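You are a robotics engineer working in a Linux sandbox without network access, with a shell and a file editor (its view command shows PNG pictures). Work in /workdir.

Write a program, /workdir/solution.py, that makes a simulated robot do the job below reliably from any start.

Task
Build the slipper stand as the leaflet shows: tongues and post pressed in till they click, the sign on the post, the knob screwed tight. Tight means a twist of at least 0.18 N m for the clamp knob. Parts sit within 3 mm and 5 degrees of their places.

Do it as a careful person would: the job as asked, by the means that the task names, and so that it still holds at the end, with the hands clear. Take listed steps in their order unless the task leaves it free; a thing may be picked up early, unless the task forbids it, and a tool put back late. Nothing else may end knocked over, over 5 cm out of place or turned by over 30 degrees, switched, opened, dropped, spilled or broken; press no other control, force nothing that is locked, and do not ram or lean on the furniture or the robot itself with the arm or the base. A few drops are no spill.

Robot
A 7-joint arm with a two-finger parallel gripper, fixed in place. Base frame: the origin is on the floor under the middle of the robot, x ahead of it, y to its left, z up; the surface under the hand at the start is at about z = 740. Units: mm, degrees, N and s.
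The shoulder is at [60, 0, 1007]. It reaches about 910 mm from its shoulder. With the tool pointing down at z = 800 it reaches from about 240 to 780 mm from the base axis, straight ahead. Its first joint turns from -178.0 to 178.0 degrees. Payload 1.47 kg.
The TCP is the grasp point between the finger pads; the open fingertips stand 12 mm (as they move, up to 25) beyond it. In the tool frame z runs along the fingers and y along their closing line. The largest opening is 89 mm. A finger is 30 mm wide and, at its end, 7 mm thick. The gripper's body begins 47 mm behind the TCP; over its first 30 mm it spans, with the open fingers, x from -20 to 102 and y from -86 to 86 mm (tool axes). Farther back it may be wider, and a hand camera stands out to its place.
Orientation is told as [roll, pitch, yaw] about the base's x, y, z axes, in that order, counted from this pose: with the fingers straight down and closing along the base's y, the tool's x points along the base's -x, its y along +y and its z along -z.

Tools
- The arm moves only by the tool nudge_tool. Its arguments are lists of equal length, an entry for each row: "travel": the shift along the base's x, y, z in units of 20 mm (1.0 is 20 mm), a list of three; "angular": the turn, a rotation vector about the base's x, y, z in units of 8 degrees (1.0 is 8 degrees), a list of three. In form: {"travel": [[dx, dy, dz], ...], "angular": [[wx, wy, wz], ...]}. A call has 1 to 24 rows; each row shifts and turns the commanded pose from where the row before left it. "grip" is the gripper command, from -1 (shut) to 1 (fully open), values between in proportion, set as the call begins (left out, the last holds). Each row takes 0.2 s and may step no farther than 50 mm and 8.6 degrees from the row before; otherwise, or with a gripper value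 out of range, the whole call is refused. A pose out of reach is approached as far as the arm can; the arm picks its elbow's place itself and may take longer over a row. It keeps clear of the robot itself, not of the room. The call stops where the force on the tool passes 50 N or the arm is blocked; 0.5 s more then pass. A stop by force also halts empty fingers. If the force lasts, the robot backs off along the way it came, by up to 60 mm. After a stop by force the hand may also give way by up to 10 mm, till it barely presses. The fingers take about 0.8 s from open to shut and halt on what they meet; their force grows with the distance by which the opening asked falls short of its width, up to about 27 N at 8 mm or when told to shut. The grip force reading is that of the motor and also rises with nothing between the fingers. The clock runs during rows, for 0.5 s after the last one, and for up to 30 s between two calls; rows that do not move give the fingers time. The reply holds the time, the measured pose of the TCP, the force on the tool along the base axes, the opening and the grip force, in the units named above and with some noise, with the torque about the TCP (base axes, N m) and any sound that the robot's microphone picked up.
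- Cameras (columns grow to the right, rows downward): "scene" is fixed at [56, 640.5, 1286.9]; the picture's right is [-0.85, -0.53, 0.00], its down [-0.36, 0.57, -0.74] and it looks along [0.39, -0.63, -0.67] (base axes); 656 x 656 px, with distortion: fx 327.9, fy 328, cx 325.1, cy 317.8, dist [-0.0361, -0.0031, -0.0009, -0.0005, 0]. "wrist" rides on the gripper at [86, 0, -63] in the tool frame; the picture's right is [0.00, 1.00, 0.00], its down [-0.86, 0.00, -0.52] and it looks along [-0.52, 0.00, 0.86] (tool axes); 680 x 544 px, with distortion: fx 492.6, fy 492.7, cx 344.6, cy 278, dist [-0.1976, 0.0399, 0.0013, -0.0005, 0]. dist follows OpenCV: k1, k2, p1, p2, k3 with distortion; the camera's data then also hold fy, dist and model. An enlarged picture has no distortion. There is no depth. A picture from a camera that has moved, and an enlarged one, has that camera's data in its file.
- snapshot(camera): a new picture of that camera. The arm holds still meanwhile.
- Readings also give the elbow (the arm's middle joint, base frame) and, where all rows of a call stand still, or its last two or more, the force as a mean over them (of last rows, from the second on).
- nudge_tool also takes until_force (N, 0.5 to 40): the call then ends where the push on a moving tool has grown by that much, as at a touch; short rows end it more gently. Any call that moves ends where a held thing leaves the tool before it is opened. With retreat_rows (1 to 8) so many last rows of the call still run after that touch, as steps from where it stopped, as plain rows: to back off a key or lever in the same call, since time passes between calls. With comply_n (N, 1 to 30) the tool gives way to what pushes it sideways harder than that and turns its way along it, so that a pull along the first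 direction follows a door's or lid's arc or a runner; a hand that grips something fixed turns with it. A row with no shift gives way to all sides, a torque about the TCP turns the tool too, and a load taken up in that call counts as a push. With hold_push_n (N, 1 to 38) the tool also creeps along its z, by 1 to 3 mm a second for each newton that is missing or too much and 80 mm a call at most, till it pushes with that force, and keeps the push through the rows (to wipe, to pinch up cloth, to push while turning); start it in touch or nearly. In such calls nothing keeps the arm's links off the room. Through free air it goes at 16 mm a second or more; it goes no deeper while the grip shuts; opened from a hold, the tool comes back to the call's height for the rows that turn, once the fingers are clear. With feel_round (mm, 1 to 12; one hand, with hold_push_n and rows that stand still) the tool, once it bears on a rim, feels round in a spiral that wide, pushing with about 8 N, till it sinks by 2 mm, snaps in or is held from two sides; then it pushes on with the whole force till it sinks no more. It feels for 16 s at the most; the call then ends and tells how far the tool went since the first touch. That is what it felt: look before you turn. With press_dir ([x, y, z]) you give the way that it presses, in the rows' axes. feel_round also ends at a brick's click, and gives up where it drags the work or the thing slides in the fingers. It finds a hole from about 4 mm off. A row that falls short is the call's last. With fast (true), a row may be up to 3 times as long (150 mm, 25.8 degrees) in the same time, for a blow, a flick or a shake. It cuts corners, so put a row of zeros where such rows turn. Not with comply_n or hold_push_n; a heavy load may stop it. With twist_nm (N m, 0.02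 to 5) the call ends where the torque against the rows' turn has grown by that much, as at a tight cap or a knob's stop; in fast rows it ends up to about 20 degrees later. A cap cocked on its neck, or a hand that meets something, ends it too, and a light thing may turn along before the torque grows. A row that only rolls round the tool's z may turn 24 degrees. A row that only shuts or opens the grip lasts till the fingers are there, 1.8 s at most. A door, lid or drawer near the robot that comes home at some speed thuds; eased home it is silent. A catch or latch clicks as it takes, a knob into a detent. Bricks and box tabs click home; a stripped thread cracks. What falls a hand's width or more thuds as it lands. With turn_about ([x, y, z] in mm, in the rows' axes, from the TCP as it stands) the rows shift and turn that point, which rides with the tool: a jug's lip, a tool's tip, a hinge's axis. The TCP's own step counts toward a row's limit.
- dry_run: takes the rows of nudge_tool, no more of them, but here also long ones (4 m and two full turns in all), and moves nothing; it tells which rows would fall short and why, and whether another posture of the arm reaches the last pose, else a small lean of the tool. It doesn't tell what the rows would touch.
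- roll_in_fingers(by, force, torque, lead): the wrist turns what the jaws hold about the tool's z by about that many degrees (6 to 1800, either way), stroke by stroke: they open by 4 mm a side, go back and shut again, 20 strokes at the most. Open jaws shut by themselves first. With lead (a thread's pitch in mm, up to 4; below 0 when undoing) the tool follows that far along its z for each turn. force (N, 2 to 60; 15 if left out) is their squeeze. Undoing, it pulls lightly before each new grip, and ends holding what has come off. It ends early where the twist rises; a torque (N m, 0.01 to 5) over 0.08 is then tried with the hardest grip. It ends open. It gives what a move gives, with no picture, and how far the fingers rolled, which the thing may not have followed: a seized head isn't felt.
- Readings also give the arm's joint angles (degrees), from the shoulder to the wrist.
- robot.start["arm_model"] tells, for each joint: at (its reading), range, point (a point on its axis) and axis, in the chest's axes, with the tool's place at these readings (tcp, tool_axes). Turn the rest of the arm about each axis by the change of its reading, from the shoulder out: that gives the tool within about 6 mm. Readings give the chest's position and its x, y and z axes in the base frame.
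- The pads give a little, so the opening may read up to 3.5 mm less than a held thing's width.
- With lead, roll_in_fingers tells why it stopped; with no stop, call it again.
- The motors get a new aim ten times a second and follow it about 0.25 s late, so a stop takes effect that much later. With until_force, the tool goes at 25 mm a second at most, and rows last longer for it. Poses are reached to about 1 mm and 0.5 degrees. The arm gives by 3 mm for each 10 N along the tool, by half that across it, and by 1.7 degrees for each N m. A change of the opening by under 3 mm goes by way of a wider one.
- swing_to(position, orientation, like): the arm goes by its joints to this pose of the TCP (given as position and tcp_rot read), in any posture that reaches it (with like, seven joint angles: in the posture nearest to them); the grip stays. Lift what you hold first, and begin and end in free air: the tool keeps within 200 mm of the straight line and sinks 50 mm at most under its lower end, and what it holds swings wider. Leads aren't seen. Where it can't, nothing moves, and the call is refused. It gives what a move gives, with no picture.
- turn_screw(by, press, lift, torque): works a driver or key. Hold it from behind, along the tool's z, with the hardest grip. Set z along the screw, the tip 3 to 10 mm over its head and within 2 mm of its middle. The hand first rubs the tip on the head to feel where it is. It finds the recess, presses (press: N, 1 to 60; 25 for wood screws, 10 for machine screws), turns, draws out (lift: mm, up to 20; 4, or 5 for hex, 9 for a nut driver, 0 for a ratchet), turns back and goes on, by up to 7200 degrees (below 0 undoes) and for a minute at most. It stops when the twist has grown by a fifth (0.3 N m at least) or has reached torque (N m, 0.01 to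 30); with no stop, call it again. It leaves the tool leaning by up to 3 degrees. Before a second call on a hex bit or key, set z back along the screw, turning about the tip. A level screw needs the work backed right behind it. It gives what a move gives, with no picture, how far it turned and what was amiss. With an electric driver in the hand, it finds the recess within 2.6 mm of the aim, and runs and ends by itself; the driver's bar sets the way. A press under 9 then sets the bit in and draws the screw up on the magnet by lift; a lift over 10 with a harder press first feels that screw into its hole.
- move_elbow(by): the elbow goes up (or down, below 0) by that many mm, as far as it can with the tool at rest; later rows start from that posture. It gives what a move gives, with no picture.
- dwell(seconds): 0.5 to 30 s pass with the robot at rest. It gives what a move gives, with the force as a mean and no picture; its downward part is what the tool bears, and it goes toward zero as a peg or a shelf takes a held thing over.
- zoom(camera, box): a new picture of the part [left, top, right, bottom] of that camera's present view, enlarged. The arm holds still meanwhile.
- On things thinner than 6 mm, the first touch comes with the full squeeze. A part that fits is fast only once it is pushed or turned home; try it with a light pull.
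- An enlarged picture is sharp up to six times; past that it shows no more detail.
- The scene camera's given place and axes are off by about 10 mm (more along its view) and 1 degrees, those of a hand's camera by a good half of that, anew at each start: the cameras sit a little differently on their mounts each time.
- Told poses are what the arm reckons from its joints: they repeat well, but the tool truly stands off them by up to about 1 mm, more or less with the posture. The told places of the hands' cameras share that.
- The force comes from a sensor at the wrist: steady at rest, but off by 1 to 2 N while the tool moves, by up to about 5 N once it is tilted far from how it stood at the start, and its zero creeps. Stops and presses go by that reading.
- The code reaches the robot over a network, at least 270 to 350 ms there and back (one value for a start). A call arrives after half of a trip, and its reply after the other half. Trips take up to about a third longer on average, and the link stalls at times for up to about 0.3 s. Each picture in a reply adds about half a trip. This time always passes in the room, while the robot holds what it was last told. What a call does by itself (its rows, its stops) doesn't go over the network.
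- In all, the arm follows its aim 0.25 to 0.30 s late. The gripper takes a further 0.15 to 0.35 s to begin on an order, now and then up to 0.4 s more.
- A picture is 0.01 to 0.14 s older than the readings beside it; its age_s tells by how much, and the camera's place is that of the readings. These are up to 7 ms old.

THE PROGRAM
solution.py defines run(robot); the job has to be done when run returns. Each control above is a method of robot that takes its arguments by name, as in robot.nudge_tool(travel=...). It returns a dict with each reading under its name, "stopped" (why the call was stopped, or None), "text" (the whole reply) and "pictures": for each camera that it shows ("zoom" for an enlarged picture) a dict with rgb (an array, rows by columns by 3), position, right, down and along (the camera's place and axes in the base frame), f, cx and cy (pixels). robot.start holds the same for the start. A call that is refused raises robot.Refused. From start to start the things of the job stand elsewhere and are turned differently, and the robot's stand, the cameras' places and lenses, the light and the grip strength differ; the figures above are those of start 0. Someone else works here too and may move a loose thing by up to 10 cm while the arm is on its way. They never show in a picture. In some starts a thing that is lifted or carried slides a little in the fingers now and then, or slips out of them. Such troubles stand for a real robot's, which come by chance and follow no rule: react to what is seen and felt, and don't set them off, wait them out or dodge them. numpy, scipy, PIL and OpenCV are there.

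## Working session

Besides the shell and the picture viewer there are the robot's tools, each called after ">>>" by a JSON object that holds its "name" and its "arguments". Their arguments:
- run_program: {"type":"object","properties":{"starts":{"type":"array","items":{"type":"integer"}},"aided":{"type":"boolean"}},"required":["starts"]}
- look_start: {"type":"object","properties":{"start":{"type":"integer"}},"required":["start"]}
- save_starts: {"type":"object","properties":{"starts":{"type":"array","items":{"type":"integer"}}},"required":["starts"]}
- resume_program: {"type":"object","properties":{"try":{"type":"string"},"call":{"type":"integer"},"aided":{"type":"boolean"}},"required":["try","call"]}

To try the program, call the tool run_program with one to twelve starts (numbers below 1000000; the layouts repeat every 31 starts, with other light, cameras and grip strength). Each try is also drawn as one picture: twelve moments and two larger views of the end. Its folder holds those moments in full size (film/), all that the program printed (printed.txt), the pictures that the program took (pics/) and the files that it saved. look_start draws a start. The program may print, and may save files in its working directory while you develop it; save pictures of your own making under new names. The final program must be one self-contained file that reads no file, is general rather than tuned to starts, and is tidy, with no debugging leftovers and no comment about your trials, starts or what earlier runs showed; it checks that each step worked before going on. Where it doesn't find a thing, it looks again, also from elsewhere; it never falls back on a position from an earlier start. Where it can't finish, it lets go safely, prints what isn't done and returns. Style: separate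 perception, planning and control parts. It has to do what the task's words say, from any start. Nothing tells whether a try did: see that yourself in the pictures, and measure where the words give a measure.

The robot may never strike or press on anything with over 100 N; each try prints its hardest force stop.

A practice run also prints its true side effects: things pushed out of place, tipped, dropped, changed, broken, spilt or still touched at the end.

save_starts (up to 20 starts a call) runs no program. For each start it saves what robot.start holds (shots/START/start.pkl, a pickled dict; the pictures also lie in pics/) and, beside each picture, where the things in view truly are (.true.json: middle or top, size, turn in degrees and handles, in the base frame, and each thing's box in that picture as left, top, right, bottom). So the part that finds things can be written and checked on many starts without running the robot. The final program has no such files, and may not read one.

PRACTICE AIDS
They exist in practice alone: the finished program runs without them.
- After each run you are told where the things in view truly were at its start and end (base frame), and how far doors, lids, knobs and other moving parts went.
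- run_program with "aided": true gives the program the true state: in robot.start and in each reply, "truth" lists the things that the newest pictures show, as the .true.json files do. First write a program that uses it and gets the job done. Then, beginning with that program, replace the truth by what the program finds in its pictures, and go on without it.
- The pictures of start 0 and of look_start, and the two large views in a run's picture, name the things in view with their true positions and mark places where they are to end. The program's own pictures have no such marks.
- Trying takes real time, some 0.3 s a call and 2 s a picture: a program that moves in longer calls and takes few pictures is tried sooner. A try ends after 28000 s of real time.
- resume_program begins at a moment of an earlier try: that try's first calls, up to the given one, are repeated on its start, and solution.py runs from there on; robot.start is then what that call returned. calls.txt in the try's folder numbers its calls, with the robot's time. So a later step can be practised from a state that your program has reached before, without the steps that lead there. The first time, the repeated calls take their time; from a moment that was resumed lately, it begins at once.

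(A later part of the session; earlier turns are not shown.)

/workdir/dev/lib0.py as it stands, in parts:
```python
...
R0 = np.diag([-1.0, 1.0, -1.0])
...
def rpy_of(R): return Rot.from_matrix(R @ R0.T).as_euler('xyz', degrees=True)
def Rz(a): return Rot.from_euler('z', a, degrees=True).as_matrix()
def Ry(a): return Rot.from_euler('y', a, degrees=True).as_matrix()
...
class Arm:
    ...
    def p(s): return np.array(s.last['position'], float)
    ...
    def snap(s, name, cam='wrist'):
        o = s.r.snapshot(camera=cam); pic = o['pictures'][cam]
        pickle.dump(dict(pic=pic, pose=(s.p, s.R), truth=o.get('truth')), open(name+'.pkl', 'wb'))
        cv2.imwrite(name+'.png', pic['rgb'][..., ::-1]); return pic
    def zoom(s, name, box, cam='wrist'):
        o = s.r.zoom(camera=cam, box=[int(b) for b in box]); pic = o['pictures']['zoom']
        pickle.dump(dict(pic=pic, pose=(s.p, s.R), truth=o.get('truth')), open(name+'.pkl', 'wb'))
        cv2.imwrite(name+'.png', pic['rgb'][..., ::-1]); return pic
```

>>> {"name": "run_program", "arguments": {"starts": [6], "aided": true}}

```text
start 6: the program ran to its end; ended at 25 s after 25 calls; force stops 0; side effects: none; picture: runs/004_start6/film.png
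truly, at the start (base frame, mm): slipper stand base middle [535.0, 26.0, 753.0], turned -180.0 degrees; slipper sign middle [425.0, -123.0, 758.0], turned 160.0 degrees; short tongue middle [640.0, -325.0, 746.0], turned -63.0 degrees; short tongue middle [638.0, 177.0, 746.0], turned -114.0 degrees; long tongue middle [675.0, 285.0, 746.0], turned -87.0 degrees; long tongue middle [650.0, -203.0, 746.0], turned -96.0 degrees; stand post middle [705.0, -22.0, 749.0], turned 178.0 degrees; clamp knob middle [523.0, 259.0, 754.0], turned -93.0 degrees; slipper stand leaflet middle [887.0, -299.0, 873.0], turned -91.0 degrees
truly, at the end (base frame, mm): slipper stand base middle [535.0, 26.0, 753.0], turned -180.0 degrees; slipper sign middle [425.0, -123.0, 758.0], turned 160.0 degrees; short tongue middle [640.0, -325.0, 746.0], turned -63.0 degrees; short tongue middle [638.0, 177.0, 746.0], turned -114.0 degrees; long tongue middle [675.0, 285.0, 746.0], turned -87.0 degrees; long tongue middle [650.0, -203.0, 746.0], turned -96.0 degrees; stand post middle [705.0, -22.0, 749.0], turned 178.0 degrees; clamp knob middle [523.0, 259.0, 754.0], turned -93.0 degrees; small two tile middle [575.0, 355.0, 749.0], turned -65.0 degrees; small nine tile middle [500.0, 355.0, 749.0], turned -78.0 degrees; slipper stand leaflet middle [887.0, -299.0, 873.0], turned -91.0 degrees; per sack tile middle [650.0, 420.0, 748.0], turned -110.0 degrees; small six tile middle [575.0, 430.0, 749.0], turned -105.0 degrees
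5.9] | joints allow a turn about the tool's z of: [70.0, -350.0] | chest position: [0.1, -0.0, 1007.1] | chest axes: [[1.0, 0.0, 0.0], [0.0, 1.0, 0.0], [0.0, 0.0, 1.0]]
go [564.3 259.  941.7] -> t: 15.8 | position: [554.6, 231.0, 941.0] | tcp_rot: [0.0, 30.9, 0.5] | force: [0.0, 0.3, -0.1] | moment: [-0.04, 0.0, 0.03] | gripper_width: 88.8 | grasp_force: 0.0 | joint angles: [47.8, 77.5, -103.6, 48.9, 86.8, 139.2, 175.4] | elbow: [288.0, 176.0, 1083.2] | out of reach, approached as far as the arm can: row 9 (row 9: joint 7 at its end (1 is at the shoulder); short by 30.0 mm and 0.0 degrees) | joints allow a turn about the tool's z of: [0.0, -350.0] | chest position: [0.1, -0.0, 1007.1] | chest axes: [[1.0, 0.0001, 0.0], [-0.0001, 1.0, 0.0], [0.0, 0.0, 1.0]]
go [679.3 177.  941.7] -> t: 18.0 | position: [557.0, 229.5, 940.9] | tcp_rot: [0.0, 30.9, 0.6] | force: [0.1, 0.3, -0.3] | moment: [-0.04, 0.03, 0.02] | gripper_width: 88.8 | grasp_force: 0.0 | joint angles: [47.0, 77.3, -103.2, 47.8, 86.8, 139.1, 175.7] | elbow: [291.0, 171.9, 1083.0] | out of reach, approached as far as the arm can: row 1 (row 1: joint 7 at its end (1 is at the shoulder); short by 32.0 mm and 0.0 degrees) | joints allow a turn about the tool's z of: [0.0, -350.0] | chest position: [0.1, -0.0, 1007.1] | chest axes: [[1.0, 0.0, 0.0], [0.0, 1.0, 0.0], [0.0, 0.0, 1.0]]
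go [ 691.3 -203.   941.7] -> t: 22.0 | position: [617.1, 28.4, 942.5] | tcp_rot: [0.0, 30.9, 0.5] | force: [0.2, 0.3, -0.7] | moment: [-0.04, 0.05, 0.03] | gripper_width: 88.8 | grasp_force: 0.0 | joint angles: [14.5, 74.6, -98.0, 22.4, 84.3, 137.6, 166.7] | elbow: [344.9, 19.8, 1092.0] | out of reach, approached as far as the arm can: row 6 (row 6: the arm is stretched; short by 38.0 mm and 0.0 degrees) | joints allow a turn about the tool's z of: [10.0, -340.0] | chest position: [0.1, -0.0, 1007.1] | chest axes: [[1.0, 0.0, 0.0], [0.0, 1.0, 0.0], [0.0, 0.0, 1.0]]
go [746.3 -22.  941.7] -> t: 24.2 | position: [617.2, 28.3, 942.1] | tcp_rot: [0.0, 30.9, 0.5] | force: [0.2, 0.5, -0.4] | moment: [-0.07, 0.05, 0.05] | gripper_width: 88.8 | grasp_force: 0.0 | joint angles: [14.4, 74.6, -98.0, 22.3, 84.3, 137.6, 166.8] | elbow: [344.9, 19.8, 1092.0] | out of reach, approached as far as the arm can: row 1 (row 1: the arm is stretched; short by 34.0 mm and 0.0 degrees) | joints allow a turn about the tool's z of: [10.0, -340.0] | chest position: [0.1, -0.0, 1007.1] | chest axes: [[1.0, 0.0, 0.0], [0.0, 1.0, 0.0], [0.0, 0.0, 1.0]]
```

```bash
cd /workdir/runs/004_start6; ls . pics film; cat printed.txt | cut -c1-700; cat calls.txt | cut -c1-200 | head -40
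```

```text
.:
base.pkl
base.png
base_z.pkl
base_z.png
calls.txt
film
film.png
knob.pkl
knob.png
knob_z.pkl
knob_z.png
leaf.pkl
leaf.png
leaf_z0.pkl
leaf_z0.png
leaf_z1.pkl
leaf_z1.png
leaf_z2.pkl
leaf_z2.png
leaf_z3.pkl
leaf_z3.png
leaf_z4.pkl
leaf_z4.png
long.pkl
long.png
long_z.pkl
long_z.png
pics
post.pkl
post.png
post_z.pkl
post_z.png
printed.txt
short.pkl
short.png
short_z.pkl
short_z.png
sign.pkl
sign.png
sign_z.pkl
sign_z.png
solution.py

film:
00_0s.png
01_0s.png
02_8s.png
03_8s.png
04_8s.png
05_16s.png
06_16s.png
07_22s.png
08_22s.png
09_22s.png
10_25s.png
11_25s.png

pics:
000_scene.json
000_scene.png
000_wrist.json
000_wrist.png
002_wrist.json
002_wrist.png
003_zoom.json
003_zoom.png
004_zoom.json
004_zoom.png
005_zoom.json
005_zoom.png
006_zoom.json
006_zoom.png
007_zoom.json
007_zoom.png
010_wrist.json
010_wrist.png
011_zoom.json
011_zoom.png
013_wrist.json
013_wrist.png
014_zoom.json
014_zoom.png
017_wrist.json
017_wrist.png
018_zoom.json
018_zoom.png
020_wrist.json
020_wrist.png
021_zoom.json
021_zoom.png
024_wrist.json
024_wrist.png
025_zoom.json
025_zoom.png
027_wrist.json
027_wrist.png
028_zoom.json
028_zoom.png
dict_keys(['stopped', 'text', 't', 'position', 'tcp_rot', 'force', 'moment', 'gripper_width', 'grasp_force', 'joint angles', 'elbow', 'chest position', 'chest axes', 'truth', 'pictures', 'arm_model'])
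[{'name': 'slipper stand base', 'centre': [535.0, 26.0, 753.0], 'size': [240.0, 150.0, 26.0], 'yaw': -180.0, 'tilt': 0, 'foot_top_z': [740.0, 766.0]}, {'name': 'slipper sign', 'centre': [425.0, -123.0, 758.0], 'size': [110.0, 24.0, 36.0], 'yaw': 160.0, 'tilt': 0, 'foot_top_z': [740.0, 776.0]}, {'name': 'short tongue', 'centre': [640.0, -325.0, 746.0], 'size': [44.0, 12.0, 131.0], 'yaw': -63.0, 'tilt': 90, 'foot_top_z': [740.0, 752.0]}, {'name': 'short tongue', 'centre': [638.0, 177.0, 746.0], 'size': [44.0, 12.0, 131.0], 'yaw': -114.0, 'tilt': 90, 'foot_top_z': [740.0, 752.0]}, {'name': 'long tongue', 'centre': [675.0, 285.0, 746.0], 'size': [52.0, 12.0, 181.0], 'yaw': -87.0, 'tilt': 90, 'fo
go [ 600. -290. 1020.] -> t: 1.7 | position: [599.6, -291.0, 1019.5] | tcp_rot: [-0.1, -25.0, 0.1] | force: [0.3, -0.2, -0.2] | moment: [0.0, 0.04, 0.0] | gripper_width: 88.8 | grasp_force: 0.0 | joint angles: [-18.2, 11.4, -15.0, 102.2, 22.0, 47.2, 135.3] | elbow: [158.0, -46.9, 1284.1] | joints allow a turn about the tool's z of: [40.0, -320.0] | chest position: [0.1, -0.0, 1007.1] | chest axes: [[1.0, 0.0, 0.0], [0.0, 1.0, 0.0], [0.0, 0.0, 1.0]]
dict_keys(['stopped', 'text', 't', 'position', 'tcp_rot', 'force', 'moment', 'gripper_width', 'grasp_force', 'joint angles', 'elbow', "joints allow a turn about the tool's z of", 'chest position', 'chest axes', 'truth', 'pictures']) dict_keys([])
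go [576.3  26.  941.7] -> t: 8.1 | position: [576.1, 25.3, 942.3] | tcp_rot: [0.0, 31.0, -0.2] | force: [0.3, 0.5, 0.0] | moment: [-0.07, 0.04, 0.05] | gripper_width: 88.8 | grasp_force: 0.0 | joint angles: [15.1, 41.4, -21.6, 63.7, 12.0, 108.3, 175.3] | elbow: [286.9, 40.9, 1195.0] | joints allow a turn about the tool's z of: [0.0, -360.0] | chest position: [0.1, -0.0, 1007.1] | chest axes: [[1.0, 0.0, 0.0], [0.0, 1.0, 0.0], [0.0, 0.0, 1.0]]
go [ 466.3 -123.   941.7] -> t: 11.8 | position: [467.8, -121.5, 942.0] | tcp_rot: [-0.1, 31.0, -0.2] | force: [-0.1, 0.2, -0.2] | moment: [-0.03, -0.01, 0.01] | gripper_width: 88.8 | grasp_force: 0.0 | joint angles: [12.3, 20.1, -29.3, 97.6, 0.6, 94.4, 162.0] | elbow: [206.0, 6.0, 1265.9] | joints allow a turn about the tool's z of: [70.0, -350.0] | chest position: [0.1, -0.0, 1007.1] | chest axes: [[1.0, 0.0, 0.0], [0.0, 1.0, 0.0], [0.0, 0.0, 1.0]]
go [564.3 259.  941.7] -> t: 15.8 | position: [554.6, 231.0, 941.0] | tcp_rot: [0.0, 30.9, 0.5] | force: [0.0, 0.3, -0.1] | moment: [-0.04, 0.0, 0.03] | gripper_width: 88.8 | grasp_force: 0.0 | joint angles: [47.8, 77.5, -103.6, 48.9, 86.8, 139.2, 175.4] | elbow: [288.0, 176.0, 1083.2] | out of reach, approached as far as the arm can: row 9 (row 9: joint 7 at its end (1 is at the shoulder); short by 30.0 mm and 0.0 degrees) | joints allow a turn about the tool's z of: [0.0, -350.0] | chest position: [0.1, -0.0, 1007.1] | chest axes: [[1.0, 0.0001, 0.0], [-0.0001, 1.0, 0.0], [0.0, 0.0, 1.0]]
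go [679.3 177.  941.7] -> t: 18.0 | position: [557.0, 229.5, 940.9] | tcp_rot: [0.0, 30.9, 0.6] | force: [0.1, 0.3, -0.3] | moment: [-0.04, 0.03, 0.02] | gripper_width: 88.8 | grasp_force: 0.0 | joint angles: [47.0, 77.3, -103.2, 47.8, 86.8, 139.1, 175.7] | elbow: [291.0, 171.9, 1083.0] | out of reach, approached as far as the arm can: row 1 (row 1: joint 7 at its end (1 is at the shoulder); short by 32.0 mm and 0.0 degrees) | joints allow a turn about the tool's z of: [0.0, -350.0] | chest position: [0.1, -0.0, 1007.1] | chest axes: [[1.0, 0.0, 0.0], [0.0, 1.0, 0.0], [0.0, 0.0, 1.0]]
go [ 691.3 -203.   941.7] -> t: 22.0 | position: [617.1, 28.4, 942.5] | tcp_rot: [0.0, 30.9, 0.5] | force: [0.2, 0.3, -0.7] | moment: [-0.04, 0.05, 0.03] | gripper_width: 88.8 | grasp_force: 0.0 | joint angles: [14.5, 74.6, -98.0, 22.4, 84.3, 137.6, 166.7] | elbow: [344.9, 19.8, 1092.0] | out of reach, approached as far as the arm can: row 6 (row 6: the arm is stretched; short by 38.0 mm and 0.0 degrees) | joints allow a turn about the tool's z of: [10.0, -340.0] | chest position: [0.1, -0.0, 1007.1] | chest axes: [[1.0, 0.0, 0.0], [0.0, 1.0, 0.0], [0.0, 0.0, 1.0]]
go [746.3 -22.  941.7] -> t: 24.2 | position: [617.2, 28.3, 942.1] | tcp_rot: [0.0, 30.9, 0.5] | force: [0.2, 0.5, -0.4] | moment: [-0.07, 0.05, 0.05] | gripper_width: 88.8 | grasp_force: 0.0 | joint angles: [14.4, 74.6, -98.0, 22.3, 84.3, 137.6, 166.8] | elbow: [344.9, 19.8, 1092.0] | out of reach, approached as far as the arm can: row 1 (row 1: the arm is stretched; short by 34.0 mm and 0.0 degrees) | joints allow a turn about the tool's z of: [10.0, -340.0] | chest position: [0.1, -0.0, 1007.1] | chest axes: [[1.0, 0.0, 0.0], [0.0, 1.0, 0.0], [0.0, 0.0, 1.0]]
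1 1.7 s nudge_tool
2 2.0 s snapshot
3 2.5 s zoom
4 3.1 s zoom
5 3.6 s zoom
6 4.1 s zoom
7 4.6 s zoom
8 8.1 s nudge_tool
9 8.4 s snapshot
10 8.9 s zoom
11 11.8 s nudge_tool
12 12.1 s snapshot
13 12.7 s zoom
14 15.8 s nudge_tool
15 16.2 s snapshot
16 16.6 s zoom
17 18.0 s nudge_tool
18 18.4 s snapshot
19 18.9 s zoom
20 22.0 s nudge_tool
21 22.4 s snapshot
22 22.9 s zoom
23 24.2 s nudge_tool
24 24.6 s snapshot
25 25.1 s zoom
```

View /workdir/runs/004_start6/leaf_z0.png

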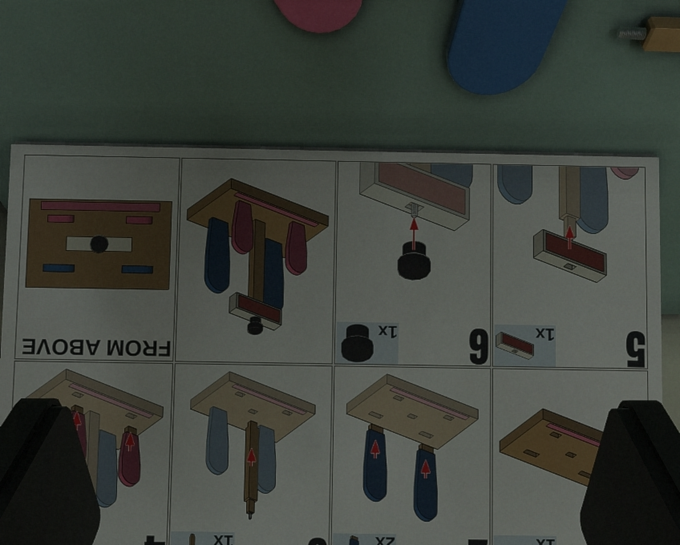

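View /workdir/runs/004_start6/film.png

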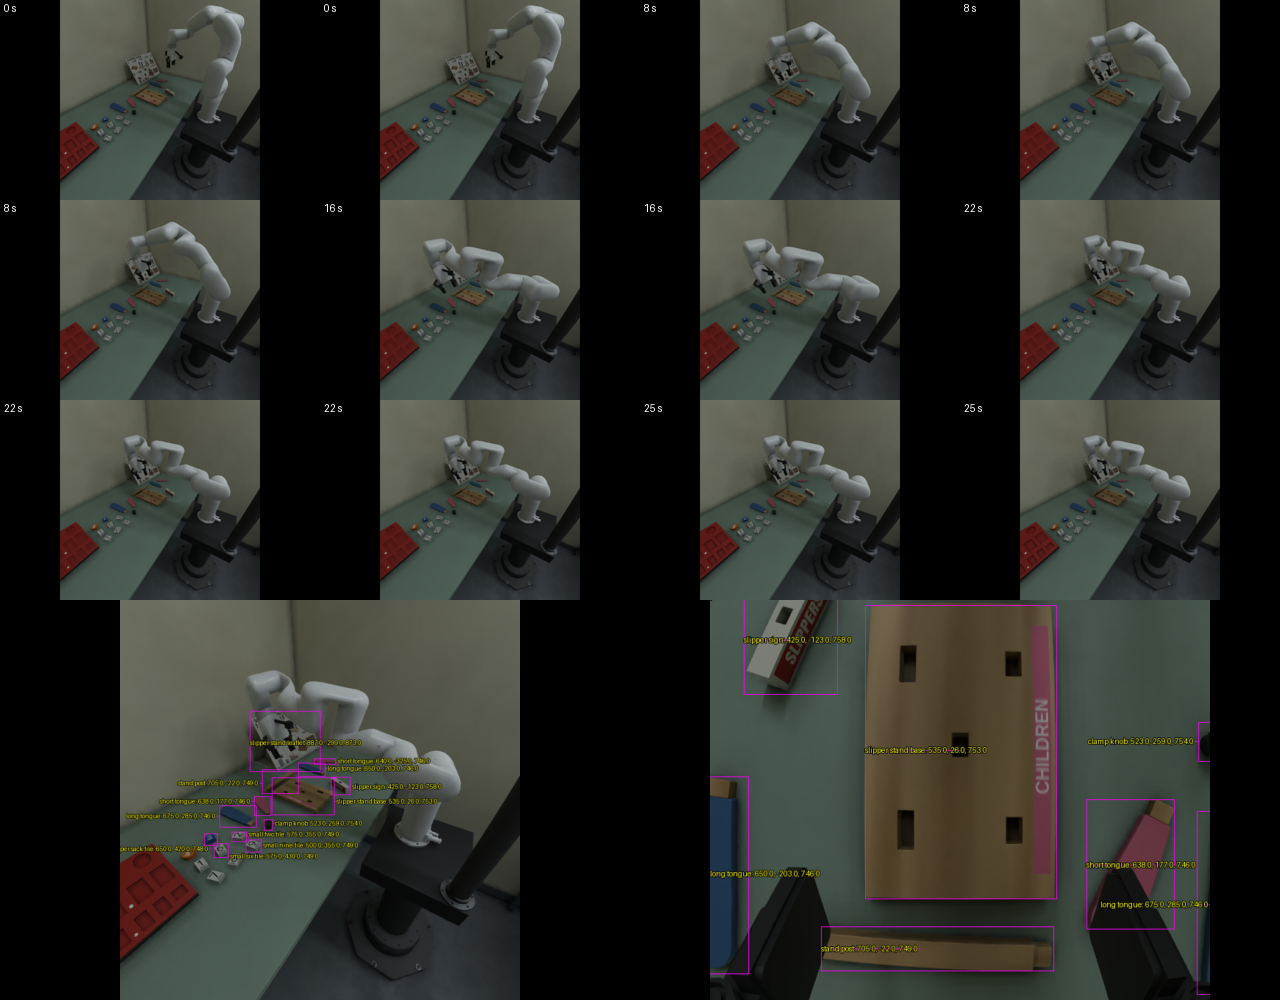

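```bash
cd /workdir/runs/004_start6; python3 -c "
import cv2,numpy as np
def b(n): return cv2.convertScaleAbs(cv2.imread(n+'.png')[::-1,::-1],alpha=2.0)
z=[b(f'leaf_z{i}') for i in (4,3,2,1)]
print([x.shape for x in z])
z=[x[:544,:680] for x in z]
cv2.imwrite('/workdir/pics/leaf.png',np.vstack([np.hstack(z[:2]),np.hstack(z[2:])]))
g=lambda n: cv2.convertScaleAbs(cv2.imread(n+'.png'),alpha=1.8)[:544,:680]
cv2.imwrite('/workdir/pics/parts.png',np.vstack([np.hstack([g('base'),g('base_z')]),np.hstack([g('sign_z'),g('knob_z')])]))
"; cat pics/003_zoom.json
```

```text
[(545, 680, 3), (545, 680, 3), (545, 680, 3), (545, 680, 3)]
{"position": [493.5, -290.0, 1040.7], "right": [0.0008, 1.0, -0.0032], "down": [0.554, 0.0022, 0.8326], "along": [0.8326, -0.0024, -0.554], "f": 637.3, "cx": 346.7, "cy": 282.5, "age_s": 0.035}
```

View /workdir/pics/leaf.png

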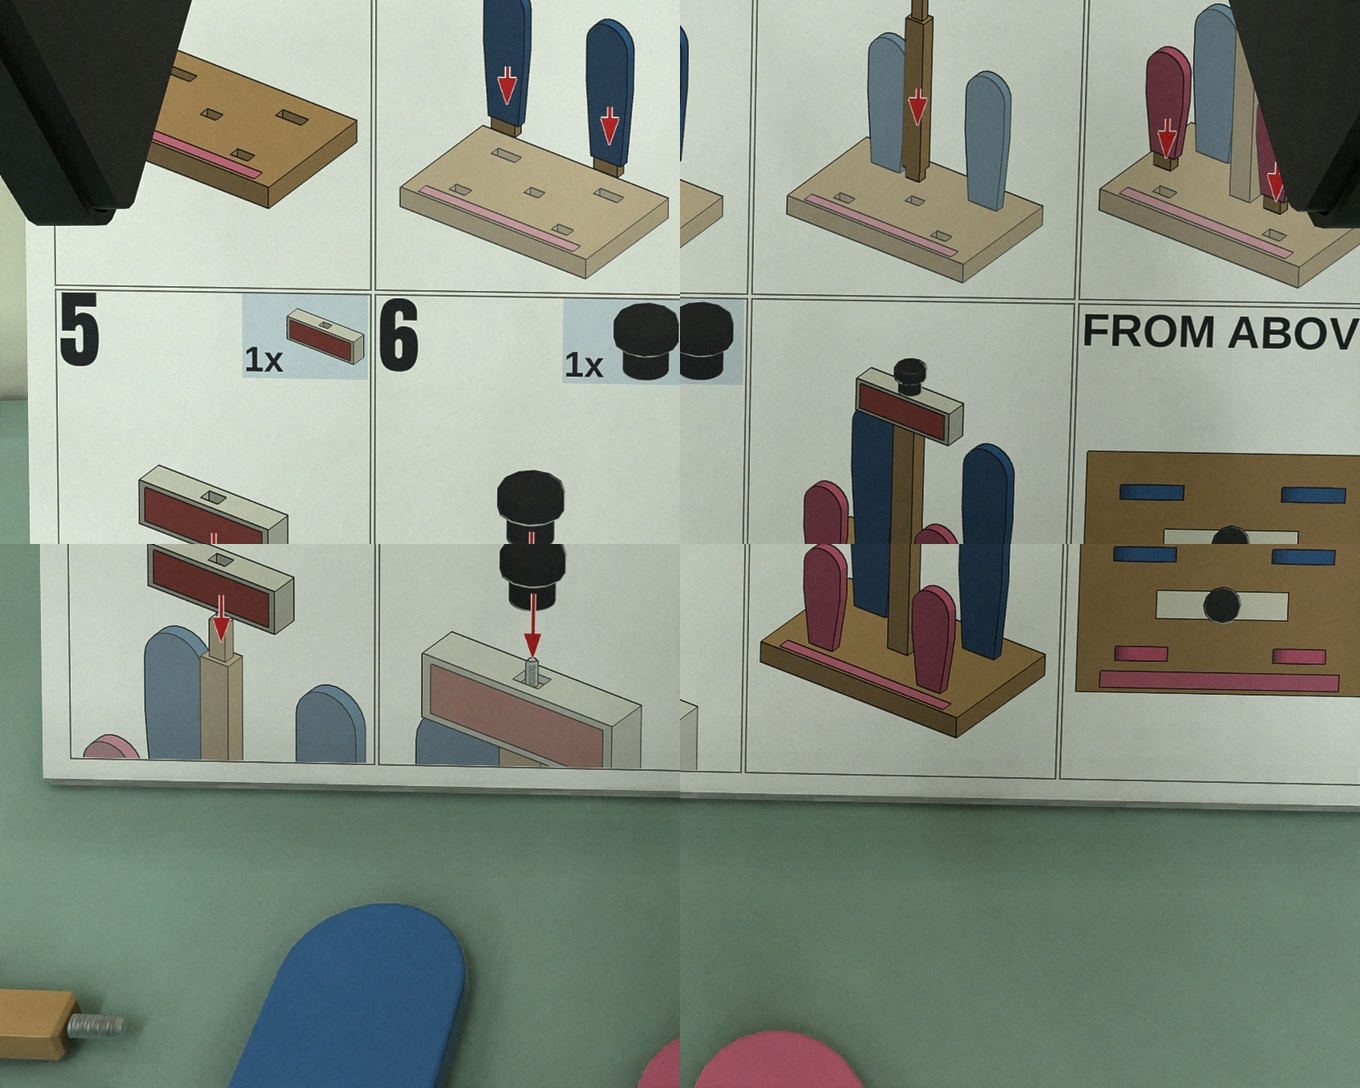

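View /workdir/pics/parts.png

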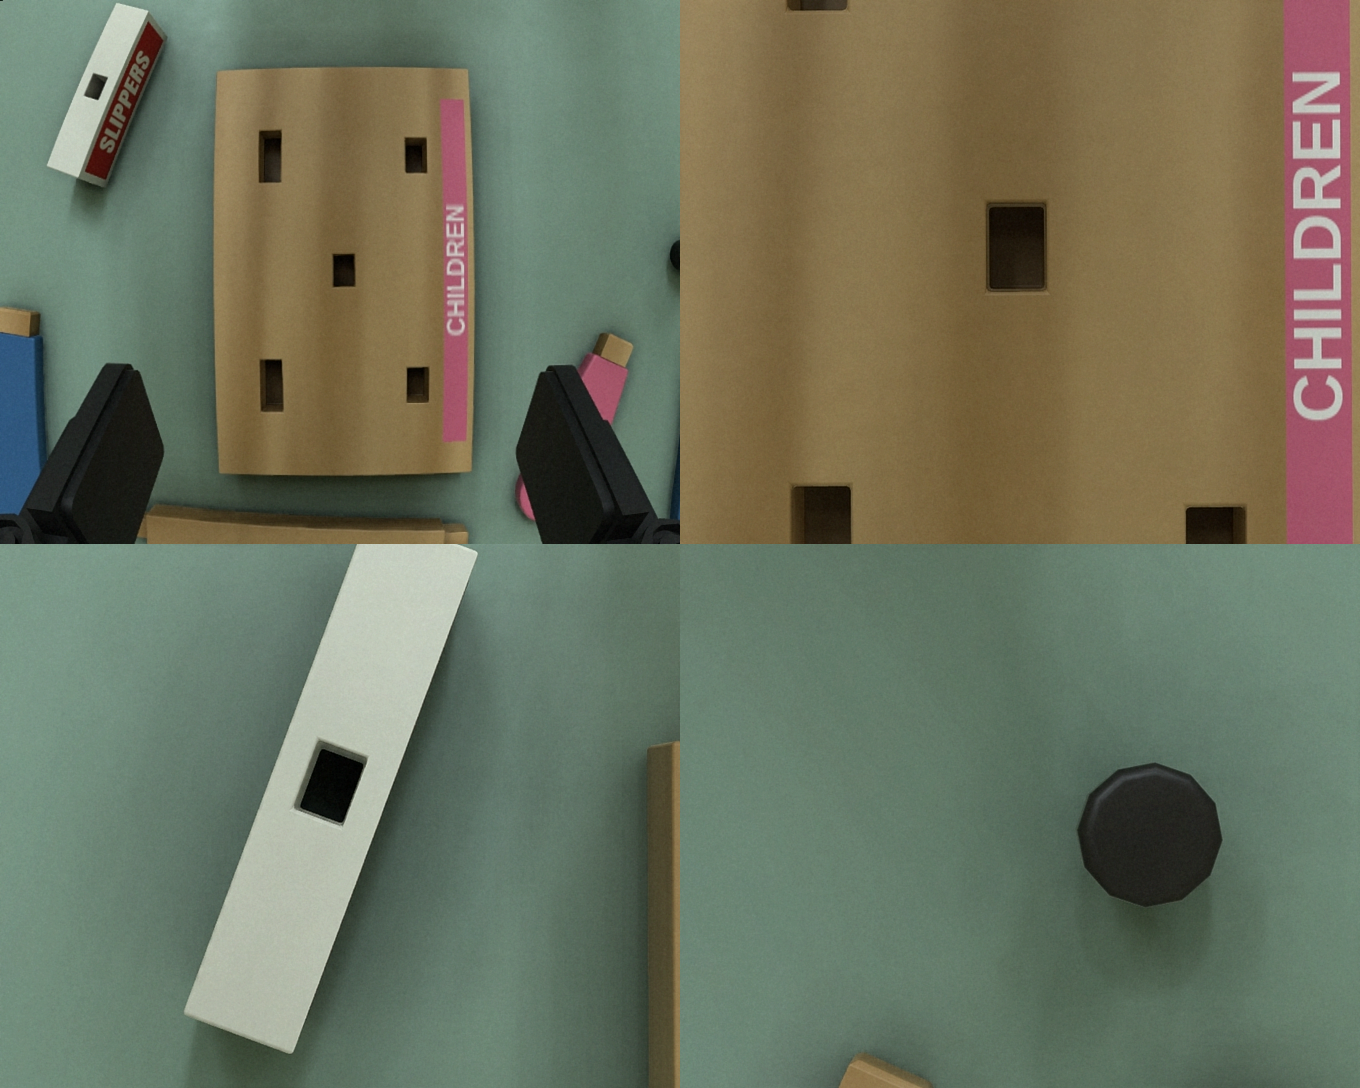

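```bash
cd /workdir
cat > dev/kin.py <<'EOF'
import numpy as np
from scipy.spatial.transform import Rotation as Rot
def skew(a): return np.array([[0,-a[2],a[1]],[a[2],0,-a[0]],[-a[1],a[0],0.]])
class Kin:
    def __init__(s, start):
        m = start['arm_model']
        C = np.array(start['chest axes'], float).T; c = np.array(start['chest position'], float)
        s.at = np.radians(m['at']); s.lim = np.radians(m['range'])
        s.pt = np.array(m['point']) @ C.T + c
        ax = np.array(m['axis']) @ C.T; s.ax = ax/np.linalg.norm(ax,axis=1,keepdims=True)
        s.tcp = C @ np.array(m['tcp']) + c
        s.R = Rot.from_matrix(C @ np.array(m['tool_axes']).T).as_matrix()
        s.K = np.array([skew(a) for a in s.ax]); s.K2 = s.K @ s.K
    def fk(s, q):
        d = np.atleast_2d(q) - s.at; n = len(d)
        R = np.broadcast_to(np.eye(3), (n,3,3)); t = np.zeros((n,3)); P = np.empty((n,7,3)); A = np.empty((n,7,3))
        for j in range(7):
            P[:,j] = R @ s.pt[j] + t; A[:,j] = R @ s.ax[j]
            R = R @ (np.eye(3) + np.sin(d[:,j])[:,None,None]*s.K[j] + (1-np.cos(d[:,j]))[:,None,None]*s.K2[j])
            t = P[:,j] - R @ s.pt[j]
        return R @ s.tcp + t, R @ s.R, P, A
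    def ik(s, p, R, q0, iters=40, margin=6):
        q = np.array(q0, float); lo = s.lim[:,0]+np.radians(margin); hi = s.lim[:,1]-np.radians(margin)
        lo[3] = np.radians(28)
        W = np.array([1,1,.4,1,1,1,1.])
        for i in range(iters):
            tp, tR, P, A = s.fk(q)
            e = np.hstack([(p-tp)/300, Rot.from_matrix(R @ tR.transpose(0,2,1)).as_rotvec()])
            J = np.concatenate([np.cross(A, tp[:,None]-P)/300, A], axis=2).transpose(0,2,1)*W
            dq = W*(J.transpose(0,2,1) @ np.linalg.solve(J @ J.transpose(0,2,1) + 1e-3*np.eye(6), e[...,None]))[...,0]
            dq *= np.minimum(1, .5/(np.abs(dq).max(1,keepdims=True)+1e-9))
            q = q+dq
            q[:,[4,6]] = (q[:,[4,6]]+np.pi)%(2*np.pi)-np.pi
            q = np.clip(q, lo, hi)
        return q, np.linalg.norm(e,axis=1) < 2e-3
    def solve(s, p, R):
        az = np.degrees(np.arctan2(p[1], p[0]-60))
        seeds = np.radians([[az+a, 20, j3, 90, j5, 70, j7] for a,j3 in ((0,0),(25,-30),(-25,30)) for j5 in (-120,-50,0,50,120) for j7 in (-120,0,120)])
        q, ok = s.ik(np.array(p,float), R, seeds)
        return q[ok]
EOF
cat > dev/feas.py <<'EOF'
import sys; sys.path.insert(0,'dev')
import pickle, json
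from kin import *
from lib0 import Rz,Ry,Rx,R0
def grasp_R(theta, cam=1):
    # tool axes in part frame (z tenon->top, x width, y thickness; tool comes from -y)
    t=np.radians(theta); z=np.array([0,np.cos(t),-np.sin(t)]); x=cam*np.array([0,-np.sin(t),-np.cos(t)])
    return np.column_stack([x,np.cross(z,x),z])
for st in range(31):
    s=pickle.load(open(f'shots/{st}/start.pkl','rb')); k=Kin(s)
    T={t['name']:t for t in json.load(open(f'shots/{st}/pics/000_scene.true.json'))['things']}
    b=T['slipper stand base']; B=Rz(b['yaw']); c=np.array(b['centre'][:2]+[766.])
    out=[]
    for name,(x,y),sides in (('L1',(-68,42),(0,180)),('L2',(68,42),(0,180)),('P',(0,0),(0,)),('S1',(-68,-42),(0,)),('S2',(68,-42),(0,))):
        r=''
        for side in sides:
            for th in (0,30,45,55):
                ok=all(len(k.solve(c+B@np.array([x,y,h]),B@Rz(side)@grasp_R(th)))>0 for h in (70,125))
                r+='Y' if ok else '.'
            r+=' '
        out.append(name+':'+r)
    r=''
    for z in (1000,1030,1060):
        r+='Y' if len(k.solve([c[0],c[1],z],Rz(180)@R0)) else '.'
    print(st,b['centre'][:2],b['yaw'],' '.join(out),'top',r)
EOF
time python3 dev/feas.py
```

```text
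0 [685.0, 95.0] -82.0 L1:YYYY ....  L2:YYYY ....  P:YYYY  S1:YYYY  S2:YYYY  top YYY
1 [639.0, -98.0] -88.0 L1:YYYY ....  L2:YYYY ....  P:YYYY  S1:YYYY  S2:YYYY  top YYY
2 [635.0, -105.0] -86.0 L1:YYYY ....  L2:YYYY ....  P:YYYY  S1:YYYY  S2:YYYY  top YYY
3 [645.0, 89.0] -93.0 L1:YYYY ....  L2:YYYY ....  P:YYYY  S1:YYYY  S2:YYYY  top YYY
4 [613.0, 20.0] -88.0 L1:YYYY ....  L2:YYYY ....  P:YYYY  S1:YYYY  S2:YYYY  top YYY
5 [546.0, 53.0] -2.0 L1:YYYY YYYY  L2:YYYY YYYY  P:YYYY  S1:YYYY  S2:YYYY  top YYY
6 [535.0, 26.0] -180.0 L1:YYYY YYYY  L2:YYYY YYYY  P:YYYY  S1:YYYY  S2:YYYY  top YYY
7 [636.0, -59.0] -96.0 L1:YYYY ....  L2:YYYY ....  P:YYYY  S1:YYYY  S2:YYYY  top YYY
8 [416.0, 8.0] -24.0 L1:YYYY YYYY  L2:YYYY YYYY  P:YYYY  S1:YYYY  S2:YYYY  top YYY
9 [436.0, -59.0] -62.0 L1:YYYY YYYY  L2:YYYY .YYY  P:YYYY  S1:YYYY  S2:YYYY  top YYY
10 [595.0, 1.0] -92.0 L1:YYYY ....  L2:YYYY ....  P:YYYY  S1:YYYY  S2:YYYY  top YYY
11 [571.0, -27.0] 19.0 L1:YYYY YYYY  L2:YYYY YYYY  P:YYYY  S1:YYYY  S2:.YYY  top YYY
12 [456.0, 10.0] -117.0 L1:YYYY .YYY  L2:YYYY .YYY  P:YYYY  S1:YYYY  S2:YYYY  top YYY
13 [606.0, -1.0] -95.0 L1:YYYY ....  L2:YYYY ....  P:YYYY  S1:YYYY  S2:YYYY  top YYY
14 [579.0, -8.0] -1.0 L1:YYYY YYYY  L2:YYYY YYYY  P:YYYY  S1:YYYY  S2:YYYY  top YYY
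15 [503.0, 20.0] 3.0 L1:YYYY YYYY  L2:YYYY YYYY  P:YYYY  S1:YYYY  S2:YYYY  top YYY
16 [467.0, 42.0] -159.0 L1:YYYY YYYY  L2:YYYY YYYY  P:YYYY  S1:YYYY  S2:YYYY  top YYY
17 [439.0, -149.0] 1.0 L1:YYYY YYYY  L2:YYYY YYYY  P:YYYY  S1:YYYY  S2:YYYY  top YYY
18 [555.0, 25.0] -174.0 L1:YYYY YYYY  L2:YYYY YYYY  P:YYYY  S1:YYYY  S2:YYYY  top YYY
19 [503.0, -69.0] 3.0 L1:YYYY YYYY  L2:YYYY YYYY  P:YYYY  S1:YYYY  S2:YYYY  top YYY
20 [502.0, 1.0] -161.0 L1:YYYY YYYY  L2:YYYY YYYY  P:YYYY  S1:YYYY  S2:YYYY  top YYY
21 [546.0, -29.0] 7.0 L1:YYYY YYYY  L2:YYYY YYYY  P:YYYY  S1:YYYY  S2:YYYY  top YYY
22 [513.0, -59.0] -127.0 L1:YYYY ..YY  L2:YYYY .YYY  P:YYYY  S1:YYYY  S2:YYYY  top YYY
23 [615.0, 3.0] -96.0 L1:YYYY ....  L2:YYYY ....  P:YYYY  S1:YYYY  S2:.YYY  top YYY
24 [456.0, -49.0] -166.0 L1:YYYY YYYY  L2:YYYY YYYY  P:YYYY  S1:YYYY  S2:YYYY  top YYY
25 [645.0, -202.0] -89.0 L1:YYYY ....  L2:YYYY ....  P:YYYY  S1:YYYY  S2:YYYY  top YYY
26 [638.0, 23.0] -88.0 L1:YYYY ....  L2:YYYY ....  P:YYYY  S1:YYYY  S2:YYYY  top YYY
27 [422.0, -158.0] 159.0 L1:YYYY YYYY  L2:YYYY YYYY  P:YYYY  S1:YYYY  S2:YYYY  top YYY
28 [442.0, -110.0] -34.0 L1:YYYY YYYY  L2:YYYY YYYY  P:YYYY  S1:YYYY  S2:YYYY  top YYY
29 [428.0, 68.0] -19.0 L1:YYYY YYYY  L2:YYYY YYYY  P:YYYY  S1:YYYY  S2:YYYY  top YYY
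30 [493.0, 72.0] 167.0 L1:YYYY YYYY  L2:YYYY YYYY  P:YYYY  S1:YYYY  S2:YYYY  top YYY
real	1m2.904s
user	0m49.759s
sys	0m0.176s
```

```bash
cd /workdir; cat dev/lib0.py dev/kin.py > solution.py; cat >> solution.py <<'EOF'
CAM=np.array([86,0,-63.])
def run(robot):
    a = Arm(robot); k=Kin(robot.start)
    def swing(p,R):
        qs=k.solve(p,R)
        if not len(qs): print('no ik',p); return False
        cur=np.radians(a.last['joint angles'])
        cost=np.abs(qs-cur).max(1)*.2+np.abs(qs[:,2])+np.abs(qs[:,4])*.5+np.maximum(0,np.abs(qs[:,6])-2.2)*2
        q=np.degrees(qs[cost.argmin()])
        t0=a.last['t']
        try: a.last=robot.swing_to(position=list(p),orientation=list(rpy_of(R)),like=list(q))
        except robot.Refused as e: print('refused',e); return False
        print('swing',np.round(p,1),q.round(1),'fk err',(k.fk(np.radians(a.last['joint angles']))[0][0]-a.p).round(1),'\n   ',a.last['text'].replace('\n',' | ')[:330]); return True
    def look(name,target,yaw,tilt,dist,zooms=()):
        R=Rz(yaw)@Ry(tilt)@R0; al=R@np.array([-.5175,0,.8557])
        p=np.array(target)-al*dist-R@CAM
        if swing(p,R):
            a.last=robot.dwell(seconds=.5); a.snap(name)
            for i,b in enumerate(zooms): a.zoom(f'{name}_z{i}',b)
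    for i,(yaw,tilt,d) in enumerate([(180,31,270),(90,31,270),(-90,31,270),(-20,15,290),(180,5,290),(90,0,290),(-120,45,250),(180,55,250)]):
        look(f'base{i}',[535,26,766],yaw,tilt,d)
    look('short',[638,177,752],156,31,180)
    look('long',[650,-203,752],174,31,220)
    look('post',[705,-22,758],180,45,230)
    look('post_t',[705,80,758],180,45,170,[[200,160,490,392]])
    look('post_s',[705,-110,758],180,45,170,[[200,160,490,392]])
    look('post_t2',[705,80,750],0,-20,190,[[200,160,490,392]])
    look('post_s2',[705,-110,750],0,-20,190,[[200,160,490,392]])
    look('sign_b',[425,-123,758],70,-10,190)
    look('knob_s',[523,259,754],60,-25,190,[[270,220,420,340]])
    # fingers against the wall, seen by the scene camera
    sc=robot.start['pictures']['scene']
    p=np.array([330,350,1080.])
    az=np.degrees(np.arctan2(*(sc['position']-p)[[1,0]]))
    for n,(yaw) in enumerate((az,az+90)):
        swing(p,Rz(yaw)@Ry(0)@R0)
        for g in (1,0,-1):
            a.last=robot.nudge_tool(travel=[[0,0,0]],angular=[[0,0,0]],grip=g); print(a.last['text'][:200].replace('\n',' | '))
            v=p+[0,0,50]-sc['position']; u=np.array([v@sc['right'],v@sc['down']])/(v@sc['along'])*sc['f']+[sc['cx'],sc['cy']]
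            a.zoom(f'fing{n}_{g}',[u[0]-110,u[1]-110,u[0]+110,u[1]+110],'scene')
            if n==0: a.snap(f'fw_{g}')
EOF
```

```text
(no output)
```

>>> {"name": "run_program", "arguments": {"starts": [6], "aided": true}}

```text
start 6: the program ran to its end; ended at 119 s after 73 calls; force stops 0; side effects: none; picture: runs/005_start6/film.png
truly, at the start (base frame, mm): slipper stand base middle [535.0, 26.0, 753.0], turned -180.0 degrees; slipper sign middle [425.0, -123.0, 758.0], turned 160.0 degrees; short tongue middle [640.0, -325.0, 746.0], turned -63.0 degrees; short tongue middle [638.0, 177.0, 746.0], turned -114.0 degrees; long tongue middle [675.0, 285.0, 746.0], turned -87.0 degrees; long tongue middle [650.0, -203.0, 746.0], turned -96.0 degrees; stand post middle [705.0, -22.0, 749.0], turned 178.0 degrees; clamp knob middle [523.0, 259.0, 754.0], turned -93.0 degrees; slipper stand leaflet middle [887.0, -299.0, 873.0], turned -91.0 degrees
truly, at the end (base frame, mm): slipper stand base middle [535.0, 26.0, 753.0], turned -180.0 degrees; slipper sign middle [425.0, -123.0, 758.0], turned 160.0 degrees; short tongue middle [640.0, -325.0, 746.0], turned -63.0 degrees; short tongue middle [638.0, 177.0, 746.0], turned -114.0 degrees; long tongue middle [675.0, 285.0, 746.0], turned -87.0 degrees; long tongue middle [650.0, -203.0, 746.0], turned -96.0 degrees; stand post middle [705.0, -22.0, 749.0], turned 178.0 degrees; clamp knob middle [523.0, 259.0, 754.0], turned -93.0 degrees; small nine tile middle [500.0, 355.0, 749.0], turned -78.0 degrees; small zero tile middle [500.0, 430.0, 749.0], turned -155.0 degrees; small seven tile middle [500.0, 500.0, 749.0], turned -70.0 degrees; small two tile middle [575.0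, 355.0, 749.0], turned -65.0 degrees; small six tile middle [575.0, 430.0, 749.0], turned -105.0 degrees; small one tile middle [575.0, 500.0, 749.0], turned -98.0 degrees
11.9, 839.2] | tcp_rot: [-0.2, -24.9, 60.1] | force: [0.6, 0.2, 0.2] | moment: [-0.05, 0.1, 0.02] | gripper_width: 88.8 | grasp_force: 0.1 | joint angles: [23.5, 6.5, 1.5, 138.7, 45.2, 19.5, 103.8] | elbow: [137.9, 35.0, 1292.2] | chest position: [0.1, -0.0, 1007.1] | chest axes: [[1.0, 0.0, 0.0], [0
swing [ 330.  350. 1080.] [ 5.250e+01 -7.200e+00 -1.000e-01  1.063e+02 -0.000e+00  8.090e+01
  9.900e+01] fk err [-0.2  0.3 -0.1] 
    t: 99.7 | position: [330.5, 350.4, 1079.7] | tcp_rot: [-0.2, -0.1, 133.3] | force: [0.3, 0.1, -0.2] | moment: [-0.03, 0.07, -0.01] | gripper_width: 88.8 | grasp_force: 0.1 | joint angles: [50.7, -7.2, 1.5, 106.4, 0.3, 80.6, 98.9] | elbow: [69.1, 13.0, 1304.0] | chest position: [0.1, -0.0, 1007.1] | chest axes: [[1.0, 0.0, 0.0], 
t: 100.8 | position: [330.5, 350.3, 1079.9] | tcp_rot: [-0.2, -0.1, 133.3] | force: [0.5, 0.1, -0.3] | mean force: [0.34, 0.07, -0.29] | moment: [-0.02, 0.08, 0.0] | gripper_width: 88.8 | grasp_force: 0.0 | joint ang
t: 103.6 | position: [330.5, 350.4, 1079.9] | tcp_rot: [-0.2, -0.1, 133.3] | force: [0.5, -0.3, -0.2] | mean force: [0.36, -0.14, -0.24] | moment: [0.02, 0.08, -0.01] | gripper_width: 44.0 | grasp_force: 0.1 | joint 
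t: 106.9 | position: [330.5, 350.4, 1079.9] | tcp_rot: [-0.2, -0.1, 133.3] | force: [0.3, 0.2, -0.4] | mean force: [0.36, 0.08, -0.38] | moment: [-0.03, 0.05, -0.01] | gripper_width: 0.0 | grasp_force: 17.8 | joint a
swing [ 330.  350. 1080.] [ 52.6  -7.2  -0.3 106.2  -0.   80.9   9.1] fk err [-0.3 -0.  -0. ] 
    t: 111.0 | position: [330.3, 349.9, 1079.8] | tcp_rot: [-0.2, -0.1, -136.7] | force: [0.4, 0.0, -0.5] | moment: [-0.01, 0.05, -0.01] | gripper_width: 0.0 | grasp_force: 17.6 | joint angles: [53.3, -7.1, -1.0, 106.2, 0.1, 81.0, 9.0] | elbow: [69.9, 11.9, 1304.2] | chest position: [0.1, -0.0, 1007.1] | chest axes: [[1.0, 0.0, 0.0]
t: 113.2 | position: [330.3, 349.9, 1079.8] | tcp_rot: [-0.2, -0.1, -136.8] | force: [0.4, 0.2, -0.4] | mean force: [0.38, 0.03, -0.49] | moment: [-0.04, 0.06, -0.01] | gripper_width: 88.8 | grasp_force: 0.2 | joint 
t: 115.5 | position: [330.3, 349.9, 1079.8] | tcp_rot: [-0.2, -0.1, -136.8] | force: [0.6, 0.3, -0.3] | mean force: [0.41, 0.17, -0.39] | moment: [-0.06, 0.09, 0.0] | gripper_width: 44.0 | grasp_force: 0.1 | joint an
t: 117.9 | position: [330.3, 349.9, 1079.8] | tcp_rot: [-0.2, -0.1, -136.8] | force: [0.6, 0.3, -0.4] | mean force: [0.55, 0.3, -0.45] | moment: [-0.05, 0.09, -0.01] | gripper_width: 0.0 | grasp_force: 14.6 | joint a
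```

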